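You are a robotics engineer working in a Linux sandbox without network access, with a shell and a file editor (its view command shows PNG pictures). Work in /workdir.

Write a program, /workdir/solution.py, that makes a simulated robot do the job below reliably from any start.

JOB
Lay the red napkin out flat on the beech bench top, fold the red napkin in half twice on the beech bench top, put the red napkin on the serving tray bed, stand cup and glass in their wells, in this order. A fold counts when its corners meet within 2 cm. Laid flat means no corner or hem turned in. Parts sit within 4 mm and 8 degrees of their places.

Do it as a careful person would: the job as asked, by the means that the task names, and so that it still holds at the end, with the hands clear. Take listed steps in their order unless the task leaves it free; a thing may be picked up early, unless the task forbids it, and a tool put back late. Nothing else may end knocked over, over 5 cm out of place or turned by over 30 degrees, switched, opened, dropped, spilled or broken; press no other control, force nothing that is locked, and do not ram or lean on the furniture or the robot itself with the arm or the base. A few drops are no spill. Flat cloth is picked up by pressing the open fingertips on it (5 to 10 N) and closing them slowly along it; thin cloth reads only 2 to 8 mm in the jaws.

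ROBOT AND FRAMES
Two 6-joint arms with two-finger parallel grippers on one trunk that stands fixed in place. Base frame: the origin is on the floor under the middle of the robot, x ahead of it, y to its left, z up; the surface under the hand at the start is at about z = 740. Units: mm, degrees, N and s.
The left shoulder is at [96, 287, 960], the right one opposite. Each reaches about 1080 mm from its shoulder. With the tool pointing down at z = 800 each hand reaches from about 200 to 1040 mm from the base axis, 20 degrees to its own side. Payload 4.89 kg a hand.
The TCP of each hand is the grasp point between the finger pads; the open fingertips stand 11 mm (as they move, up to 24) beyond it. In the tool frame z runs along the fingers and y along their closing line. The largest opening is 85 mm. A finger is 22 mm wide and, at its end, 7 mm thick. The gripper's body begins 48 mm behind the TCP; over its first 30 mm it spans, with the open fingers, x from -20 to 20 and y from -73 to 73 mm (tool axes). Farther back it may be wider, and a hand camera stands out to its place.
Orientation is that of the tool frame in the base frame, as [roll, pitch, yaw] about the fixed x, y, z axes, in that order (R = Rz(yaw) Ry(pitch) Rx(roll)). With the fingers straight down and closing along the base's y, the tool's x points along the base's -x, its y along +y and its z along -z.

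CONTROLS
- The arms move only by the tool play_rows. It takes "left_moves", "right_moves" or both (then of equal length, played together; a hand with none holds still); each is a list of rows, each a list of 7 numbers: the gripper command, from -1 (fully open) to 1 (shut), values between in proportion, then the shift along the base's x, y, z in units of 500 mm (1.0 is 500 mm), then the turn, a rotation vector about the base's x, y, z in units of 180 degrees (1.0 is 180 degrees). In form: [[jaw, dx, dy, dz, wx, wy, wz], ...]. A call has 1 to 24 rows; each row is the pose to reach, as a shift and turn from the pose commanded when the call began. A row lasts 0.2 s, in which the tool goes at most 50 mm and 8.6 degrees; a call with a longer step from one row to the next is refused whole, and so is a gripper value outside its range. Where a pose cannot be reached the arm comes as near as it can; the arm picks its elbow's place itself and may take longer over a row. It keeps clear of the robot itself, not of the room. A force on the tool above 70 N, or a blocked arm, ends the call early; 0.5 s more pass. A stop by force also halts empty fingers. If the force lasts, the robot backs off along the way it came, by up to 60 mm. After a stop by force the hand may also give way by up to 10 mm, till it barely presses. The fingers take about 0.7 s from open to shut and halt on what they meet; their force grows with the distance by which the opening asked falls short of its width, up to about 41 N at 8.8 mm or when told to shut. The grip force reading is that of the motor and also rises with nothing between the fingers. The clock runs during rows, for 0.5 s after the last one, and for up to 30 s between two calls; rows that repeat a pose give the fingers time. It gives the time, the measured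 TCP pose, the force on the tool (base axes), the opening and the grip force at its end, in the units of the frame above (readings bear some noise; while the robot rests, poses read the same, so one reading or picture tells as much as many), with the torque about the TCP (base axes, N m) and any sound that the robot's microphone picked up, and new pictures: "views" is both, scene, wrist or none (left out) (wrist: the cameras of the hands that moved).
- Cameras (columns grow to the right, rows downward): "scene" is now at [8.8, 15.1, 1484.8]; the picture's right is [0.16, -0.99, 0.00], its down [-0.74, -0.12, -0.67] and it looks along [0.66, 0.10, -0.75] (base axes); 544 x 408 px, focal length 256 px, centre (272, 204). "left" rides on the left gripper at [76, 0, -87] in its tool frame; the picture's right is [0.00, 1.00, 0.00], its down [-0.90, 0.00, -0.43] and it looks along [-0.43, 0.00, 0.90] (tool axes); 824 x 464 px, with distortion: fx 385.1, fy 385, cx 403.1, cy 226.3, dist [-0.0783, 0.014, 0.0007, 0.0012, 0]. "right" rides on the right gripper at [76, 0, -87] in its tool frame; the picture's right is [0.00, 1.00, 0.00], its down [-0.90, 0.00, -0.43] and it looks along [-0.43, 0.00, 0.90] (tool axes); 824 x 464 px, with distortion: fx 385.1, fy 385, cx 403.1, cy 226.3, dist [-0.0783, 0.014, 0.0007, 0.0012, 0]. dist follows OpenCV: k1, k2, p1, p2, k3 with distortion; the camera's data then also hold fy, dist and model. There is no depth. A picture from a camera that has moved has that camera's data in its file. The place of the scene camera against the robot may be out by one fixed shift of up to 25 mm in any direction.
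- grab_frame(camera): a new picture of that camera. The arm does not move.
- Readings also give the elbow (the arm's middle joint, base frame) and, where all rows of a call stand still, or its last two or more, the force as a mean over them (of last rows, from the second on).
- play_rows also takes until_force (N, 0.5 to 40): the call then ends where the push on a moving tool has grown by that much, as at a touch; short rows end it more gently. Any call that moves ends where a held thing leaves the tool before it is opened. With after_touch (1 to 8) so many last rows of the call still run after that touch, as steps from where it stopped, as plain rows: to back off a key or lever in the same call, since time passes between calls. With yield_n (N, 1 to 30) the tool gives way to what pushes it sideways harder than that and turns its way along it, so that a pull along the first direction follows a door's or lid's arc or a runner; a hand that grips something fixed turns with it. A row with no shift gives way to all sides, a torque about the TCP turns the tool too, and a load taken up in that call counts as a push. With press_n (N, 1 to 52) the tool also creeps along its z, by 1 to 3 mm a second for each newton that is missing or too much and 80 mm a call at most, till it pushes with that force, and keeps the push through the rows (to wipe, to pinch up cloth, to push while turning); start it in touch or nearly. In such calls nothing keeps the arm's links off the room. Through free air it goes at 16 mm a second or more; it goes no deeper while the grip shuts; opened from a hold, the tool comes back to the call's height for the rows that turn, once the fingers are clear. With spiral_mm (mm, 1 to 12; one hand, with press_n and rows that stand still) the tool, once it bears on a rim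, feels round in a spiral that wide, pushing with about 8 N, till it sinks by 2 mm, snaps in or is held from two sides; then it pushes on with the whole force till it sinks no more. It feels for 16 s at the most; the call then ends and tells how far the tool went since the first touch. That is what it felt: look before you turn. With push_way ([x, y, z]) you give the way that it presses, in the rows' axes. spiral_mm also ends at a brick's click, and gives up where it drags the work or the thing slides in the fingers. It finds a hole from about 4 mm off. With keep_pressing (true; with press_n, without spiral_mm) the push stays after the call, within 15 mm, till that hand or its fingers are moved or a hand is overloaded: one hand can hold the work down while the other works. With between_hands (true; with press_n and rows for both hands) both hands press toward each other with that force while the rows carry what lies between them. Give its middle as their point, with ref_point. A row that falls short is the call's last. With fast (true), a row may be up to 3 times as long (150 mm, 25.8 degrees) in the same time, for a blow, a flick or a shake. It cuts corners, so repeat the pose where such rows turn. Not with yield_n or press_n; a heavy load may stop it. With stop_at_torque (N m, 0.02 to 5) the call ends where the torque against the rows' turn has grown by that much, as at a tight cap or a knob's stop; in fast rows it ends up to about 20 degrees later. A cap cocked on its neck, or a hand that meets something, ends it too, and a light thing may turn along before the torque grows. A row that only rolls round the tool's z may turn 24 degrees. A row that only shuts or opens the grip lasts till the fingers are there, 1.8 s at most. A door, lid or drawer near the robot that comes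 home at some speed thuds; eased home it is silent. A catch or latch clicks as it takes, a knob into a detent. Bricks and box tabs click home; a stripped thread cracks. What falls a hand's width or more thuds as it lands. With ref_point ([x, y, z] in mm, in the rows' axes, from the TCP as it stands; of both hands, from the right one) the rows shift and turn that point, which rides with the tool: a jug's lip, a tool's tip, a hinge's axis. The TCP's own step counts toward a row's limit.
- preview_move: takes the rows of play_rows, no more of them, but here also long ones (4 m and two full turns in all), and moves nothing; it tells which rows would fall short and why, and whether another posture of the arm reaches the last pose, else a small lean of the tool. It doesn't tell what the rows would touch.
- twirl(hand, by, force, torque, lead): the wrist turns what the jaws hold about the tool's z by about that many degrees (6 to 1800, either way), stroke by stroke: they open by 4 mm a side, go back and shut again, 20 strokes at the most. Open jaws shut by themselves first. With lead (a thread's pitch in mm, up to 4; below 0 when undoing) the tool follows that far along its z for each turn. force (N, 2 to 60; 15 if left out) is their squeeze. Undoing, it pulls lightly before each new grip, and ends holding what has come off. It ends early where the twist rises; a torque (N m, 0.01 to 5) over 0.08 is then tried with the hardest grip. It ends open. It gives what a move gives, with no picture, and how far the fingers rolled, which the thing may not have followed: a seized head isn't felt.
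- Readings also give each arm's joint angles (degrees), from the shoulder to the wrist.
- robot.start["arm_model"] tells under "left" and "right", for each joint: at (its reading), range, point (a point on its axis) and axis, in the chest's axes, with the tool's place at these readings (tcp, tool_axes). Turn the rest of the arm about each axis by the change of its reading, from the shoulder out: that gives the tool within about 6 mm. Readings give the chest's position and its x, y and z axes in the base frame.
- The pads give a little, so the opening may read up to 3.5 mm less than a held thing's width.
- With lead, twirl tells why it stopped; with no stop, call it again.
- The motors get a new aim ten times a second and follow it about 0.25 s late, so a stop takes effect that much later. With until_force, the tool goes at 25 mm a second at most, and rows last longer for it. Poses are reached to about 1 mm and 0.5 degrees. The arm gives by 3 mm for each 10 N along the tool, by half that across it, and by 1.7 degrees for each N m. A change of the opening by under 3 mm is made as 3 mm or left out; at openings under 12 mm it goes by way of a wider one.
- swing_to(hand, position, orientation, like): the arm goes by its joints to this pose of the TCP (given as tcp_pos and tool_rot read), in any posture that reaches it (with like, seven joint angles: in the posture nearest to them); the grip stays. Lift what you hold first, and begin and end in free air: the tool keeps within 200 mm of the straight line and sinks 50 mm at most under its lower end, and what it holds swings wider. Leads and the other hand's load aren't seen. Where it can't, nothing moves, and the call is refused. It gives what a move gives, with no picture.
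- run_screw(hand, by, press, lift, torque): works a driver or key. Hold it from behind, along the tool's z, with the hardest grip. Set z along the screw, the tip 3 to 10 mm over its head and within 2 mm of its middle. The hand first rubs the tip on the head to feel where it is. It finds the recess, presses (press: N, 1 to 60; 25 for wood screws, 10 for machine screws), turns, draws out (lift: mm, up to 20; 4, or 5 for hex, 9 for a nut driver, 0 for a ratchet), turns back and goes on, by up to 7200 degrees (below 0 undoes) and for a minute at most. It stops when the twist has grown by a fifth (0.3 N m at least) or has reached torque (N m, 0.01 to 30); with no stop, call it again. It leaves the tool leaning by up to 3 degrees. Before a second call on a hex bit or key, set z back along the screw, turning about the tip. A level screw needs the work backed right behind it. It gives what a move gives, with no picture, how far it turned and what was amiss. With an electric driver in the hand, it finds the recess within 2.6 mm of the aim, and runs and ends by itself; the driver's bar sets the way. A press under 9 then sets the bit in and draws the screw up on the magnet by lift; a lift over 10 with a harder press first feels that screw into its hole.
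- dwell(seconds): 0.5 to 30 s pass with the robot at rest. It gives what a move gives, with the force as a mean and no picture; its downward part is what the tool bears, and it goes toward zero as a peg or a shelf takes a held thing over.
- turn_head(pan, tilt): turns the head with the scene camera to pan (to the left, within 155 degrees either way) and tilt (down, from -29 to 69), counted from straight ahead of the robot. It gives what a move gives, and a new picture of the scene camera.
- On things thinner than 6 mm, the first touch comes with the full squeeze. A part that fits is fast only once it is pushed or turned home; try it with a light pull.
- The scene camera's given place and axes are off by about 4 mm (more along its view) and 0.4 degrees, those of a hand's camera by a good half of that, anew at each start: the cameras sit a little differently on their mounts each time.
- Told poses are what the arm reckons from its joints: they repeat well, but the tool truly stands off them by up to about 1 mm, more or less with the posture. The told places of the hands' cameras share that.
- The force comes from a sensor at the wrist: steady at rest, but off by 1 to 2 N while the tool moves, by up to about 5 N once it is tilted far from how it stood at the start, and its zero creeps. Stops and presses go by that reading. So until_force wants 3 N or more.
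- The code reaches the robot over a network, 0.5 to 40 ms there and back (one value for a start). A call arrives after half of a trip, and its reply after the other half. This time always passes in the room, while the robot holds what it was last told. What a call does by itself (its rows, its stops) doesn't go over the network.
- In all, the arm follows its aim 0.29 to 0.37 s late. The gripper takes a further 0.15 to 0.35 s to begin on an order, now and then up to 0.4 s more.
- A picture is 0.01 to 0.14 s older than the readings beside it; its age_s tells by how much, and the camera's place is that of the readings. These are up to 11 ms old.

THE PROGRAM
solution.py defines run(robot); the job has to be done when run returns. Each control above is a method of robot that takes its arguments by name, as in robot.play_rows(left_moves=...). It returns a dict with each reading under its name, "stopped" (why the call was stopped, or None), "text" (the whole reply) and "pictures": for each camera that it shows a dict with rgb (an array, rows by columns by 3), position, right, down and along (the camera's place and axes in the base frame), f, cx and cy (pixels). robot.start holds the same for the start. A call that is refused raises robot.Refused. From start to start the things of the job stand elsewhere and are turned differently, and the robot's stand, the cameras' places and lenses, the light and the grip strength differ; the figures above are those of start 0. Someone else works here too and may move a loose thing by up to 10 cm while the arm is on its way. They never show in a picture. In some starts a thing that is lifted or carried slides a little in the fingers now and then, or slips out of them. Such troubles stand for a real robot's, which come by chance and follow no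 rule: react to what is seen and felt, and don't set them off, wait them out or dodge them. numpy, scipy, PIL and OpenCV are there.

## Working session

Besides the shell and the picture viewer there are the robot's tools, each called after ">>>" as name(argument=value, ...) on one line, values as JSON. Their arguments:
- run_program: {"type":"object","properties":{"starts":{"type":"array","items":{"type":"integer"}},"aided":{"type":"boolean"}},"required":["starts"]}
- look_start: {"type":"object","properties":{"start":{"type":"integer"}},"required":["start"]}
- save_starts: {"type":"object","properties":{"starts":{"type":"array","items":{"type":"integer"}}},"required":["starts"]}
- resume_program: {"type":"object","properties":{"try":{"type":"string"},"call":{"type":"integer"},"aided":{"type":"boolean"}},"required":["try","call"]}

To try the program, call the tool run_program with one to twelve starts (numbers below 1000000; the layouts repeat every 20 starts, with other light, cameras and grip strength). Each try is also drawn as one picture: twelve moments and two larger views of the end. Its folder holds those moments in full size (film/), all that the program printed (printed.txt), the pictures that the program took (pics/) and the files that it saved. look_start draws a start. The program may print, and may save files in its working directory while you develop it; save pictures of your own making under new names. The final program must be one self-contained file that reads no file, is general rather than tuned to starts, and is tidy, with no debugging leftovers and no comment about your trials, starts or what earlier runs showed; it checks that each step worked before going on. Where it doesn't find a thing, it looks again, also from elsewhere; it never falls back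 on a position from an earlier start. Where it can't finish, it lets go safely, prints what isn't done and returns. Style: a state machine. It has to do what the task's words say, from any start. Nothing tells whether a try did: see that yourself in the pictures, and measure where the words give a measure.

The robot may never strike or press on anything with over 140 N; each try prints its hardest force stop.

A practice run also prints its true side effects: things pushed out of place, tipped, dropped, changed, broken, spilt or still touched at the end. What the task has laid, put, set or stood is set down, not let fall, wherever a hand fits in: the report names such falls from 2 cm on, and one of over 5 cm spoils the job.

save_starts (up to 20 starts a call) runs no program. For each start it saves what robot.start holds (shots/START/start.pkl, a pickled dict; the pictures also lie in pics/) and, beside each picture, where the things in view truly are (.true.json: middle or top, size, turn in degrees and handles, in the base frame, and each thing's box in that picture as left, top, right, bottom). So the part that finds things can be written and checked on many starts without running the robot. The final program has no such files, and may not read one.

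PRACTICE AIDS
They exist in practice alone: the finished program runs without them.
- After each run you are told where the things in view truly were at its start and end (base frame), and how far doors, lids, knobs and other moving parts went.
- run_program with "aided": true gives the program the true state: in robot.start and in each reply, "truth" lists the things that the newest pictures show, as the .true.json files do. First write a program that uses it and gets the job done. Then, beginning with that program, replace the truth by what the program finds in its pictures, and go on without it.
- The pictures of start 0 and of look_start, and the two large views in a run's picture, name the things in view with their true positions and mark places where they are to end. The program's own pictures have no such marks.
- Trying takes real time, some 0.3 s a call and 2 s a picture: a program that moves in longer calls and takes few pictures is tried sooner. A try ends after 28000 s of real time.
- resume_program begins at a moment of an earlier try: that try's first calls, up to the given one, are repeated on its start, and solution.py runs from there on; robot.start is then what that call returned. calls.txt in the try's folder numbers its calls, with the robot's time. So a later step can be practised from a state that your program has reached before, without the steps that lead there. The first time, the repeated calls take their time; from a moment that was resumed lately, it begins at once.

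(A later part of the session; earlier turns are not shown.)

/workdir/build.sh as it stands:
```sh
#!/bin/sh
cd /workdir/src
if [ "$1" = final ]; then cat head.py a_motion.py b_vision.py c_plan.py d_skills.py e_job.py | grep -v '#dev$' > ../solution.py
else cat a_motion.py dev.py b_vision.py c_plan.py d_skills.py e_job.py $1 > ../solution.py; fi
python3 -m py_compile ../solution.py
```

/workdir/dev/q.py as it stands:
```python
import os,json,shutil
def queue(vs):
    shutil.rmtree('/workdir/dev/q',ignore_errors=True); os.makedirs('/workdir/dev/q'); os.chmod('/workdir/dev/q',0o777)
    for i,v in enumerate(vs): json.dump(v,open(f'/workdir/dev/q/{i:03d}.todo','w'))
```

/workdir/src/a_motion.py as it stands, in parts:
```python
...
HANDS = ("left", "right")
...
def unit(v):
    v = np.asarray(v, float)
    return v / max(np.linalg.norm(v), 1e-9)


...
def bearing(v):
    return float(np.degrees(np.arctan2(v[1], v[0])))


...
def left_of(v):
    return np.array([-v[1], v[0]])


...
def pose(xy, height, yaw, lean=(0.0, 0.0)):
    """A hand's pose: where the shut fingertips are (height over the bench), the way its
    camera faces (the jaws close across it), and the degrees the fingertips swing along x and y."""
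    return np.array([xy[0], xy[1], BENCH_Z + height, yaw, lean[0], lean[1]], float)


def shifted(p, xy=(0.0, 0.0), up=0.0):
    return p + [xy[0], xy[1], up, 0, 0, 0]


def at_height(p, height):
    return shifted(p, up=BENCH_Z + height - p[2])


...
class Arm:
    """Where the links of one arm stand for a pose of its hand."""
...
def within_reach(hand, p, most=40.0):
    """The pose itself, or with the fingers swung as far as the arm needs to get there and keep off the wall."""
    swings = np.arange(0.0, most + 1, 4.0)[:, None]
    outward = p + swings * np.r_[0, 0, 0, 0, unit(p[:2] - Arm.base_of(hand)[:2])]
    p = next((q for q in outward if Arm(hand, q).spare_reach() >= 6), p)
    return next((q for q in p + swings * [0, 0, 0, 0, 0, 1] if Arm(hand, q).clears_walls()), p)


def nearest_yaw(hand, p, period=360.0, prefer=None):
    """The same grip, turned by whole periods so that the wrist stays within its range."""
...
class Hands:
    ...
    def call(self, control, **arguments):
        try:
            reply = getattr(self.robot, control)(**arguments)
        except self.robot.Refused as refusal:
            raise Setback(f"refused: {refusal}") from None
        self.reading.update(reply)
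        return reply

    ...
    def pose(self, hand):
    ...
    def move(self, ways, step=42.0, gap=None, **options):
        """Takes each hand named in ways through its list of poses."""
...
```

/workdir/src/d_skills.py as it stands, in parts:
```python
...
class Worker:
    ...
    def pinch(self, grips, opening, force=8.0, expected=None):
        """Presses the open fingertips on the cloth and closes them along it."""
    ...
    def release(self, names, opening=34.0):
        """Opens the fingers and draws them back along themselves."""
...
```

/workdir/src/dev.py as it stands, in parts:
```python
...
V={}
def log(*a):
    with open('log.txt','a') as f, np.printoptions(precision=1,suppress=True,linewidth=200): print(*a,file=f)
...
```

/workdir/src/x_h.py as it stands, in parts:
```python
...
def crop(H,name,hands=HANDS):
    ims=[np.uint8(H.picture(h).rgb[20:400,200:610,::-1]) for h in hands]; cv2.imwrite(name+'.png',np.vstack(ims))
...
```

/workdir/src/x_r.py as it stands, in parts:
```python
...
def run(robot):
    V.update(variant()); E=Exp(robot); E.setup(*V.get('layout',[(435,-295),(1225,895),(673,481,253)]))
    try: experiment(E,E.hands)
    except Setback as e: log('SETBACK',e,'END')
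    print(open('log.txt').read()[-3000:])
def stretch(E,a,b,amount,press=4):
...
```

```bash
cd /workdir; sed -i "s/    print(open('log.txt').read()\[-3000:\])/    pass/" src/x_r.py; cat > src/x_e6.py <<'E'
def experiment(E,H):
    oc=E.oc('start',True); u=unit(oc[2]-oc[3]); n=left_of(-u)
    if (oc[0]-oc[3])@n<0: n=-n
    g={}
    for h,c,w in (('left',oc[2],-u),('right',oc[3],u)):
        xy=c+w*V['side']+n*V['inset']; closing={'across':n,'along':w,'diag':unit(n-w)}[V['close']]
        g[h]=min((nearest_yaw(h,pose(xy,0,bearing(closing)+t)) for t in (90,-90)),key=lambda p:abs(p[3]-Arm(h,p).azimuth))
    E.pinch(g,V['op']); E.oc('pinched')
    way=lambda pts: {h:[within_reach(h,at_height(shifted(g[h],n*s),z)) for s,z in pts] for h in HANDS}
    H.move(way([(0,100),(150,250),(370,365)]),step=40); H.call('dwell',seconds=1); E.oc('hang')
    H.move(way([(345,328),(37,30),(2,6)]),step=25); E.oc('laid')
    E.release(HANDS,V['op']); E.oc('off'); crop(H,'c')
E
./build.sh "x_r.py x_h.py x_e6.py"; cd dev; python3 -c "
from q import queue; queue([dict(side=42,inset=12,op=40,close='across'),dict(side=42,inset=24,op=44,close='across'),dict(side=13,inset=13,op=38,close='diag'),dict(side=36,inset=14,op=40,close='along')])"
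cat > /workdir/dev/lg.sh <<'E'
#!/bin/sh
# lg.sh N [pattern]: logs of the last N runs
for d in $(ls -d /workdir/runs/*_start* | tail -$1); do echo "# $(basename $d)"; grep -E "${2:-.}" $d/log.txt | sed 's/ t [0-9.]* / /' | cut -c1-200; done
E
chmod +x lg.sh
```

```text
(no output)
```

>>> resume_program(try="051_start4", call=114, aided=true)

```text
start 4: the program ran to its end; ended at 274 s after 15 calls; force stops 0; side effects: none; picture: runs/060_start4/film.png
truly, at the start (base frame, mm): red napkin middle [834.0, -132.0, 747.0], its own corners [[769.0, -12.0, 741.0], [893.0, -176.0, 755.0], [840.0, -86.0, 752.0], [960.0, -114.0, 749.0]], 36% lying open; beech bench top top [830.0, 300.0, 740.0], turned 90.0 degrees; serving tray bed top [685.0, 521.0, 746.0], turned 163.0 degrees; serving tray middle [673.0, 481.0, 747.0], turned 163.0 degrees; orange demitasse cup middle [550.0, -47.0, 767.0], turned 2.0 degrees; small water glass middle [626.0, -195.0, 778.0], turned 71.0 degrees; almond cookie box middle [535.0, -370.0, 759.0], turned -3.0 degrees; shipping label middle [775.0, -425.0, 815.0], turned -90.0 degrees; sugar cube box middle [658.0, -420.0, 755.0], turned -87.0 degrees
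truly, at the end (base frame, mm): red napkin middle [615.0, 2.0, 741.0], its own corners [[791.0, -180.0, 746.0], [774.0, 154.0, 756.0], [443.0, 178.0, 741.0], [450.0, -176.0, 741.0]], 99% lying open; serving tray middle [673.0, 481.0, 747.0], turned 163.0 degrees; orange demitasse cup middle [493.0, 743.0, 767.0], turned 60.0 degrees; small water glass middle [499.0, 572.0, 778.0], turned 121.0 degrees; almond cookie box middle [535.0, -370.0, 759.0], turned -3.0 degrees; ground coffee pack middle [535.0, -465.0, 760.0], turned 2.0 degrees; sugar cube box middle [658.0, -420.0, 755.0], turned -87.0 degrees; shipping label middle [775.0, -425.0, 815.0], turned -90.0 degrees; label feeder middle [805.0, -425.0, 777.0], turned -90.0 degrees
```

>>> resume_program(try="051_start4", call=114, aided=true)

```text
start 4: the program ran to its end; ended at 277 s after 15 calls; force stops 0; side effects: none; picture: runs/061_start4/film.png
truly, at the start (base frame, mm): red napkin middle [834.0, -132.0, 747.0], its own corners [[769.0, -12.0, 741.0], [893.0, -176.0, 755.0], [840.0, -86.0, 752.0], [960.0, -114.0, 749.0]], 36% lying open; beech bench top top [830.0, 300.0, 740.0], turned 90.0 degrees; serving tray bed top [685.0, 521.0, 746.0], turned 163.0 degrees; serving tray middle [673.0, 481.0, 747.0], turned 163.0 degrees; orange demitasse cup middle [550.0, -47.0, 767.0], turned 2.0 degrees; small water glass middle [626.0, -195.0, 778.0], turned 71.0 degrees; almond cookie box middle [535.0, -370.0, 759.0], turned -3.0 degrees; shipping label middle [775.0, -425.0, 815.0], turned -90.0 degrees; sugar cube box middle [658.0, -420.0, 755.0], turned -87.0 degrees
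truly, at the end (base frame, mm): red napkin middle [605.0, -3.0, 743.0], its own corners [[771.0, -192.0, 744.0], [765.0, 143.0, 756.0], [452.0, 157.0, 774.0], [441.0, -160.0, 741.0]], 90% lying open; serving tray bed top [685.0, 521.0, 746.0], turned 163.0 degrees; serving tray middle [673.0, 481.0, 747.0], turned 163.0 degrees; small water glass middle [499.0, 572.0, 778.0], turned 121.0 degrees; almond cookie box middle [535.0, -370.0, 759.0], turned -3.0 degrees; ground coffee pack middle [535.0, -465.0, 760.0], turned 2.0 degrees; sugar cube box middle [658.0, -420.0, 755.0], turned -87.0 degrees; shipping label middle [775.0, -425.0, 815.0], turned -90.0 degrees; label feeder middle [805.0, -425.0, 777.0], turned -90.0 degrees
```

>>> resume_program(try="051_start4", call=114, aided=true)

```text
start 4: the program ran to its end; ended at 262 s after 4 calls; force stops 0; side effects: et napkin is still touched; picture: runs/062_start4/film.png
truly, at the start (base frame, mm): red napkin middle [834.0, -132.0, 747.0], its own corners [[769.0, -12.0, 741.0], [893.0, -176.0, 755.0], [840.0, -86.0, 752.0], [960.0, -114.0, 749.0]], 36% lying open; beech bench top top [830.0, 300.0, 740.0], turned 90.0 degrees; serving tray bed top [685.0, 521.0, 746.0], turned 163.0 degrees; serving tray middle [673.0, 481.0, 747.0], turned 163.0 degrees; orange demitasse cup middle [550.0, -47.0, 767.0], turned 2.0 degrees; small water glass middle [626.0, -195.0, 778.0], turned 71.0 degrees; almond cookie box middle [535.0, -370.0, 759.0], turned -3.0 degrees; shipping label middle [775.0, -425.0, 815.0], turned -90.0 degrees; sugar cube box middle [658.0, -420.0, 755.0], turned -87.0 degrees
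truly, at the end (base frame, mm): red napkin middle [613.0, -2.0, 742.0], its own corners [[782.0, -188.0, 741.0], [769.0, 147.0, 756.0], [450.0, 180.0, 744.0], [446.0, -171.0, 741.0]], 93% lying open; serving tray middle [673.0, 481.0, 747.0], turned 163.0 degrees; small water glass middle [499.0, 572.0, 778.0], turned 121.0 degrees; almond cookie box middle [535.0, -370.0, 759.0], turned -3.0 degrees; ground coffee pack middle [535.0, -465.0, 760.0], turned 2.0 degrees; sugar cube box middle [658.0, -420.0, 755.0], turned -87.0 degrees; shipping label middle [775.0, -425.0, 815.0], turned -90.0 degrees; label feeder middle [805.0, -425.0, 777.0], turned -90.0 degrees
```

>>> resume_program(try="051_start4", call=114, aided=true)

```text
start 4: the program ran to its end; ended at 276 s after 15 calls; force stops 0; side effects: none; picture: runs/063_start4/film.png
truly, at the start (base frame, mm): red napkin middle [834.0, -132.0, 747.0], its own corners [[769.0, -12.0, 741.0], [893.0, -176.0, 755.0], [840.0, -86.0, 752.0], [960.0, -114.0, 749.0]], 36% lying open; beech bench top top [830.0, 300.0, 740.0], turned 90.0 degrees; serving tray bed top [685.0, 521.0, 746.0], turned 163.0 degrees; serving tray middle [673.0, 481.0, 747.0], turned 163.0 degrees; orange demitasse cup middle [550.0, -47.0, 767.0], turned 2.0 degrees; small water glass middle [626.0, -195.0, 778.0], turned 71.0 degrees; almond cookie box middle [535.0, -370.0, 759.0], turned -3.0 degrees; shipping label middle [775.0, -425.0, 815.0], turned -90.0 degrees; sugar cube box middle [658.0, -420.0, 755.0], turned -87.0 degrees
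truly, at the end (base frame, mm): red napkin middle [615.0, 0.0, 741.0], its own corners [[793.0, -178.0, 745.0], [770.0, 156.0, 756.0], [434.0, 168.0, 741.0], [451.0, -175.0, 741.0]], 98% lying open; serving tray bed top [685.0, 521.0, 746.0], turned 163.0 degrees; serving tray middle [673.0, 481.0, 747.0], turned 163.0 degrees; orange demitasse cup middle [493.0, 743.0, 767.0], turned 60.0 degrees; small water glass middle [499.0, 572.0, 778.0], turned 121.0 degrees; almond cookie box middle [535.0, -370.0, 759.0], turned -3.0 degrees; ground coffee pack middle [535.0, -465.0, 760.0], turned 2.0 degrees; sugar cube box middle [658.0, -420.0, 755.0], turned -87.0 degrees; shipping label middle [775.0, -425.0, 815.0], turned -90.0 degrees; label feeder middle [805.0, -425.0, 777.0], turned -90.0 degrees
```

```bash
/workdir/dev/lg.sh 4 '^(Q|var|SET)'
```

```text
# 060_start4
variant {'side': 42, 'inset': 12, 'op': 40, 'close': 'across'}
Q pinched [[779, -184, 1], [766, 149, 16], [446, 174, 1], [454, -173, 1]] sides 334 321 347 325 diag 489 449 top 16.0 open 0.94
Q hang [[834, -177, 36], [845, 153, 48], [818, 180, 357], [821, -165, 357]] sides 330 311 345 321 diag 480 444 top 375.0 open 0.08
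Q laid [[791, -180, 6], [774, 154, 16], [452, 176, 3], [458, -172, 3]] sides 335 323 348 333 diag 492 454 top 19.0 open 0.95
Q off [[791, -180, 6], [774, 154, 16], [443, 178, 1], [450, -176, 1]] sides 335 332 354 341 diag 499 463 top 16.0 open 0.99
# 061_start4
variant {'side': 42, 'inset': 24, 'op': 44, 'close': 'across'}
Q pinched [[779, -185, 1], [765, 149, 16], [462, 158, 27], [457, -171, 1]] sides 335 303 330 322 diag 468 444 top 31.0 open 0.91
Q hang [[858, -175, 59], [873, 158, 82], [829, 164, 385], [819, -155, 340]] sides 334 306 322 284 diag 471 409 top 390.0 open 0.12
Q laid [[773, -191, 5], [767, 144, 16], [463, 157, 32], [446, -158, 1]] sides 335 305 317 329 diag 467 441 top 36.0 open 0.88
Q off [[771, -192, 4], [765, 143, 16], [452, 157, 34], [441, -160, 1]] sides 335 314 319 332 diag 474 444 top 40.0 open 0.9
# 062_start4
variant {'side': 13, 'inset': 13, 'op': 38, 'close': 'diag'}
SETBACK the right hand has no cloth END
# 063_start4
variant {'side': 36, 'inset': 14, 'op': 40, 'close': 'along'}
Q pinched [[790, -183, 1], [766, 151, 16], [447, 158, 0], [449, -157, 1]] sides 335 319 315 342 diag 484 442 top 16.0 open 0.93
Q hang [[837, -165, 22], [851, 166, 45], [798, 168, 356], [824, -160, 345]] sides 332 315 329 323 diag 473 444 top 375.0 open 0.09
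Q laid [[793, -178, 5], [770, 156, 16], [433, 167, 3], [453, -167, 1]] sides 335 337 335 340 diag 499 453 top 20.0 open 0.95
Q off [[793, -178, 5], [770, 156, 16], [434, 168, 1], [451, -175, 1]] sides 335 337 343 342 diag 499 460 top 16.0 open 0.98
```

```bash
cd /workdir; ls; wc -l src/*.py; cat build.sh; cat src/a_motion.py
```

```text
__pycache__
build.sh
dev
pics
runs
shots
solution.py
src
start0
   334 src/a_motion.py
   415 src/b_vision.py
   175 src/c_plan.py
   364 src/d_skills.py
    29 src/dev.py
   334 src/e_job.py
    52 src/x_base.py
    21 src/x_c1.py
    34 src/x_common.py
     5 src/x_e1.py
    27 src/x_e2.py
     6 src/x_e3.py
    13 src/x_e4.py
     8 src/x_e5.py
    12 src/x_e6.py
    17 src/x_f1.py
    11 src/x_f2.py
     8 src/x_f3.py
    19 src/x_f4.py
     4 src/x_f5.py
    18 src/x_f6.py
    17 src/x_g1.py
    16 src/x_g2.py
    15 src/x_g3.py
    44 src/x_h.py
    17 src/x_i1.py
    36 src/x_m1.py
    15 src/x_p1.py
    15 src/x_p2.py
    58 src/x_r.py
    21 src/x_s1.py
    21 src/x_z1.py
  2181 total
#!/bin/sh
cd /workdir/src
if [ "$1" = final ]; then cat head.py a_motion.py b_vision.py c_plan.py d_skills.py e_job.py | grep -v '#dev$' > ../solution.py
else cat a_motion.py dev.py b_vision.py c_plan.py d_skills.py e_job.py $1 > ../solution.py; fi
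python3 -m py_compile ../solution.py
import collections
import contextlib
import itertools

import cv2
import numpy as np
from scipy import ndimage, optimize
from scipy.spatial.distance import cdist
from scipy.spatial.transform import Rotation

HANDS = ("left", "right")
SIDE = {"left": 1, "right": -1}
BENCH_Z = 740.0
TIP = 24.0          # from the TCP to the ends of the shut fingers
OPEN = 85.0
NAPKIN = 350.0      # the length of its hems
HOVER = 60.0        # from where the fingers come down on cloth
UP = np.array([0.0, 0.0, 1.0])


class Setback(Exception):
    """A step did not work; the state machine looks again and decides anew."""


# ------------------------------------------------------------------ geometry

def unit(v):
    v = np.asarray(v, float)
    return v / max(np.linalg.norm(v), 1e-9)


def norm(v):
    return float(np.linalg.norm(v))


def bearing(v):
    return float(np.degrees(np.arctan2(v[1], v[0])))


def heading(degrees):
    return np.array([np.cos(np.radians(degrees)), np.sin(np.radians(degrees))])


def left_of(v):
    return np.array([-v[1], v[0]])


def wrap(degrees, period=360.0):
    return (degrees + period / 2) % period - period / 2


def other(hand):
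    return HANDS[hand == "left"]


def pose(xy, height, yaw, lean=(0.0, 0.0)):
    """A hand's pose: where the shut fingertips are (height over the bench), the way its
    camera faces (the jaws close across it), and the degrees the fingertips swing along x and y."""
    return np.array([xy[0], xy[1], BENCH_Z + height, yaw, lean[0], lean[1]], float)


def shifted(p, xy=(0.0, 0.0), up=0.0):
    return p + [xy[0], xy[1], up, 0, 0, 0]


def at_height(p, height):
    return shifted(p, up=BENCH_Z + height - p[2])


def height_of(p):
    return p[2] - BENCH_Z


def middle_of(poses):
    return np.mean([p[:2] for p in poses.values()], axis=0)


def turned(v, degrees):
    c, s = heading(degrees)
    return c * v + s * left_of(v)


def tool_axes(p):
    c, s = heading(p[3])
    upright = np.array([[-c, -s, 0.0], [-s, c, 0.0], [0.0, 0.0, -1.0]])
    return cv2.Rodrigues(np.radians([p[5], -p[4], 0.0]))[0] @ upright


# ------------------------------------------------------------------ the arms' shape

class Arm:
    """Where the links of one arm stand for a pose of its hand."""
    UPPER, FORE, OFFSET, WRIST, TOOL = 425.0, 392.0, 134.0, 100.0, 242.0
    SILL_Z, SILL_DEPTH = 960.0, 65.0
    walls = np.array([np.inf, np.inf])      # behind the bench and to its left, once it has been seen

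    def __init__(self, hand, p):
        self.side, self.p, self.axes = SIDE[hand], p, tool_axes(p)
        self.base = self.base_of(hand)
        z = self.axes[:, 2]
        self.wrist = p[:3] - (TIP + self.TOOL) * z
        out = (self.wrist - self.base)[:2]
        self.azimuth = bearing(out) + self.side * np.degrees(
            np.arcsin(min(1.0, self.OFFSET / norm(out))))
        c, s = heading(self.azimuth)
        self.ahead, self.across = np.array([c, s, 0.0]), np.array([-s, c, 0.0])
        self.knuckle = unit([-z[2] * c, -z[2] * s, z[0] * c + z[1] * s])
        end = self.wrist - self.WRIST * self.knuckle - self.base
        self.span = np.array([end @ self.ahead, end[2]])
        roll = bearing([-self.axes[:, 0] @ self.knuckle, self.axes[:, 1] @ -self.knuckle])
        self.roll = p[3] - self.azimuth + wrap(roll - p[3] + self.azimuth)

    @staticmethod
    def base_of(hand):
        return np.array([60.0, 420.0 * SIDE[hand], 960.0])

    def spare_reach(self):
        return min(self.UPPER + self.FORE - 8 - norm(self.span), self.span[0] - 190)

    def is_possible(self):
        x, y, z = self.axes[2]
        lowest = min(80 * x - 125 * z - 20 * abs(y) - 32, -80 * z - 52 * abs(y) - 20)
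        return (self.spare_reach() >= 0 and abs(self.roll) <= 171 and height_of(self.p) + lowest > 16
                and self.clears_walls())

    def clears_walls(self):
        if np.all(self.wrist[:2] < self.walls - 330):
            return True
        centres, radii = self.spheres()
        room = self.walls - centres[:, :2] - radii[:, None]
        room[np.abs(centres[:, 2] - self.SILL_Z) < radii + 45, 1] -= self.SILL_DEPTH
        return room.min() > 15

    def spheres(self):
        """Centres and radii of balls that together cover the forearm, wrist, gripper and camera."""
        x, y, z = self.axes.T
        d = min(norm(self.span), self.UPPER + self.FORE)
        rise = bearing(self.span) + np.degrees(np.arccos(np.clip(
            (d * d + self.UPPER ** 2 - self.FORE ** 2) / (2 * d * self.UPPER), -1, 1)))
        c, s = heading(rise)
        elbow = self.base + self.UPPER * (c * self.ahead + s * UP)
        inward = -self.side * self.across
        end = self.base + self.span[0] * self.ahead + self.span[1] * UP
        joint, tip = end + self.OFFSET * inward, self.p[:3]
        rods = [(elbow, elbow + 150 * inward, 60, 4), (elbow, end, 46, 10),
                (end - 25 * inward, joint, 44, 5), (joint - 25 * self.knuckle, self.wrist, 44, 4),
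                (self.wrist - 25 * z, tip - 115 * z, 44, 6),
                (tip - 80 * z - 52 * y, tip - 80 * z + 52 * y, 24, 4),
                (tip - 40 * z - 35 * y, tip - 40 * z + 35 * y, 18, 3),
                (tip - 125 * z + 80 * x - 20 * y, tip - 125 * z + 80 * x + 20 * y, 32, 2)]
        centres = [a + (b - a) * np.linspace(0, 1, n)[:, None] for a, b, _, n in rods]
        return np.vstack(centres), np.concatenate([[r] * n for _, _, r, n in rods])


def clearance(left, right):
    (a, ra), (b, rb) = Arm("left", left).spheres(), Arm("right", right).spheres()
    return float((cdist(a, b) - ra[:, None] - rb).min())


def room_beside(hand, p, poses):
    """The clearance between the arms with this hand at p and the other one where poses has it."""
    return clearance(**{**poses, hand: p})


def within_reach(hand, p, most=40.0):
    """The pose itself, or with the fingers swung as far as the arm needs to get there and keep off the wall."""
    swings = np.arange(0.0, most + 1, 4.0)[:, None]
    outward = p + swings * np.r_[0, 0, 0, 0, unit(p[:2] - Arm.base_of(hand)[:2])]
    p = next((q for q in outward if Arm(hand, q).spare_reach() >= 6), p)
    return next((q for q in p + swings * [0, 0, 0, 0, 0, 1] if Arm(hand, q).clears_walls()), p)


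def nearest_yaw(hand, p, period=360.0, prefer=None):
    """The same grip, turned by whole periods so that the wrist stays within its range."""
    middle = Arm(hand, p).azimuth
    yaws = [y for y in p[3] + period * np.arange(-8, 9) if abs(y - middle) <= 162]
    prefer = middle if prefer is None else prefer
    q = p.copy()
    q[3] = min(yaws, key=lambda y: abs(y - prefer)) if yaws else middle + wrap(p[3] - middle)
    return q


def looking_down(xy, height, yaw, back=12.0):
    """The pose that holds the hand's camera at this height over xy, with the fingers swung back out of its view."""
    p = pose(xy, height, yaw, -back * heading(yaw))
    p[:3] -= tool_axes(p) @ [76.0, 0.0, -87.0 - TIP]
    return p


# ------------------------------------------------------------------ moving

class Hands:
    """Moves both hands along straight legs, after checking reach and the room between the arms."""
    ROOM, TRAVEL_HEIGHT = 15.0, 120.0
    REST = {h: pose((430, 480 * SIDE[h]), 320, 0) for h in HANDS}

    def __init__(self, robot):
        self.robot, self.reading = robot, dict(robot.start)
        self.jaw = {h: min(self.gap(h), OPEN) if self.gap(h) > 12 else 0.0 for h in HANDS}
        self.holding = {h: None for h in HANDS}
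        self.mounting = {h: np.zeros(4) for h in HANDS}

    def call(self, control, **arguments):
        try:
            reply = getattr(self.robot, control)(**arguments)
        except self.robot.Refused as refusal:
            raise Setback(f"refused: {refusal}") from None
        self.reading.update(reply)
        return reply

    def gap(self, hand):
        return self.reading[hand + "_finger_gap"]

    def force(self, hand):
        return np.array(self.reading[hand + "_force"], float)

    def pose(self, hand):
        axes = Rotation.from_euler("xyz", self.reading[hand + "_tool_rot"], degrees=True).as_matrix()
        z = axes[:, 2]
        lean = unit(z[:2]) * np.degrees(np.arccos(np.clip(-z[2], -1, 1)))
        upright = cv2.Rodrigues(np.radians([-lean[1], lean[0], 0.0]))[0] @ axes
        p = np.r_[self.reading[hand + "_tcp_pos"] + TIP * z, bearing(-upright[:, 0]), lean]
        arm = Arm(hand, p)
        p[3] += wrap(arm.roll) - arm.roll
        return p

    def poses(self):
        return {h: self.pose(h) for h in HANDS}

    def picture(self, hand):
        picture = Picture(self.call("grab_frame", camera=hand)["pictures"][hand], self.mounting[hand])
        picture.hide_fingers(self.gap(hand))
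        picture.hide_arm(Arm(other(hand), self.pose(other(hand))))
        return picture

    @staticmethod
    def rows(start, ways, step):
        """For each hand the poses, row by row, that lead from start through its waypoints."""
        rows, last = {h: [] for h in ways}, dict(start)
        for goals in zip(*ways.values()):
            changes = {h: goal - last[h] for h, goal in zip(ways, goals)}
            count = int(np.ceil(max(max((norm(c[:3]) + 0.42 * norm(c[4:])) / step,
                                        (abs(c[3]) + norm(c[4:])) / 7.5, 1) for c in changes.values())))
            for h, change in changes.items():
                rows[h] += [last[h] + change * k / count for k in range(1, count + 1)]
                last[h] = rows[h][-1]
        return rows

    @classmethod
    def is_free(cls, start, ways, step=45.0):
        rows = cls.rows(start, ways, step)
        least = min(cls.ROOM, clearance(start["left"], start["right"]) - 1)
        for poses in zip(*rows.values()):
            now = {**start, **dict(zip(rows, poses))}
            if not all(Arm(h, now[h]).is_possible() for h in rows):
                return False
            if clearance(now["left"], now["right"]) < least:
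                return False
        return True

    def play(self, rows, gaps, **options):
        """Plays rows of poses and openings; tells whether a touch ended them."""
        total = len(next(iter(rows.values())))
        for first in range(0, total, 24):
            moves = {}
            for h in rows:
                now = self.pose(h)
                axes = tool_axes(now)
                moves[h + "_moves"] = []
                for p, gap in zip(rows[h][first:first + 24], gaps[h][first:first + 24]):
                    goal = tool_axes(p)
                    shift = (p[:3] - TIP * goal[:, 2]) - (now[:3] - TIP * axes[:, 2])
                    turn = Rotation.from_matrix(goal @ axes.T).as_rotvec()
                    moves[h + "_moves"].append([1 - 2 * gap / OPEN, *shift / 500, *turn / np.pi])
                    self.jaw[h] = gap
            reply = self.call("play_rows", **moves, **options)
            if reply["stopped"] and "until_force" in options:
                return True
            if reply["stopped"]:
                raise Setback(f"stopped: {reply['stopped']}")
            if any(norm(self.pose(h)[:2] - rows[h][:first + 24][-1][:2]) > 15 for h in rows):
                raise Setback("a hand fell short of its aim")
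        return False

    def move(self, ways, step=42.0, gap=None, **options):
        """Takes each hand named in ways through its list of poses."""
        start = self.poses()
        if not self.is_free(start, ways):
            log('NOT FREE', start, ways)  #dev
            raise Setback("the way is out of reach or too near the other arm")
        rows = self.rows(start, ways, step)
        gaps = {h: [self.jaw[h] if gap is None else gap] * len(rows[h]) for h in rows}
        return self.play(rows, gaps, **options)

    def overhead(self, hand, first, last, bend):
        """Up, across and down; with a bend, the arm swings round at its first or its last reach."""
        ends = [at_height(p, max(height_of(p), self.TRAVEL_HEIGHT)) for p in (first, last)]
        if bend is not None:
            base, via = Arm.base_of(hand)[:2], np.mean(ends, axis=0)
            via[:2] = base + norm(ends[bend][:2] - base) * unit(ends[1 - bend][:2] - base)
            ends.insert(1, via)
        return [within_reach(hand, p) for p in ends] + [last]

    def route(self, goals, start=None):
        """The moves that take empty hands to their goals, high over the bench; None if there are none."""
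        start = start or self.poses()
        idle = {h: self.REST[h] for h in HANDS if h not in goals and not self.holding[h]}
        rests = {h: self.REST[h] for h in goals}
        singly = [{h: goal} for h, goal in goals.items()]
        orders = [[goals], [{**goals, **idle}], [idle, goals], singly, singly[::-1],
                  [{**rests, **idle}, goals], [rests, *singly], [rests, *singly[::-1]]]
        for bend, order in itertools.product((None, 0, 1), orders):
            now, moves = dict(start), []
            for stage in filter(None, order):
                moves.append({h: self.overhead(h, now[h], goal, bend) for h, goal in stage.items()})
                if not self.is_free(now, moves[-1]):
                    break
                now.update(stage)
            else:
                return moves
        return None

    def travel(self, goals, gap=OPEN):
        moves = self.route(goals)
        if moves is None:
            log('NO ROUTE', self.poses(), goals)  #dev
            raise Setback("no free way for the hands")
        for ways in moves:
            self.move(ways, step=48.0, gap=gap)

    def grip(self, hands, openings, **options):
        """Runs the jaws through these openings where the hands stand."""
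        return self.play({h: [self.pose(h)] * len(openings) for h in hands},
                         {h: list(openings) for h in hands}, **options)
```

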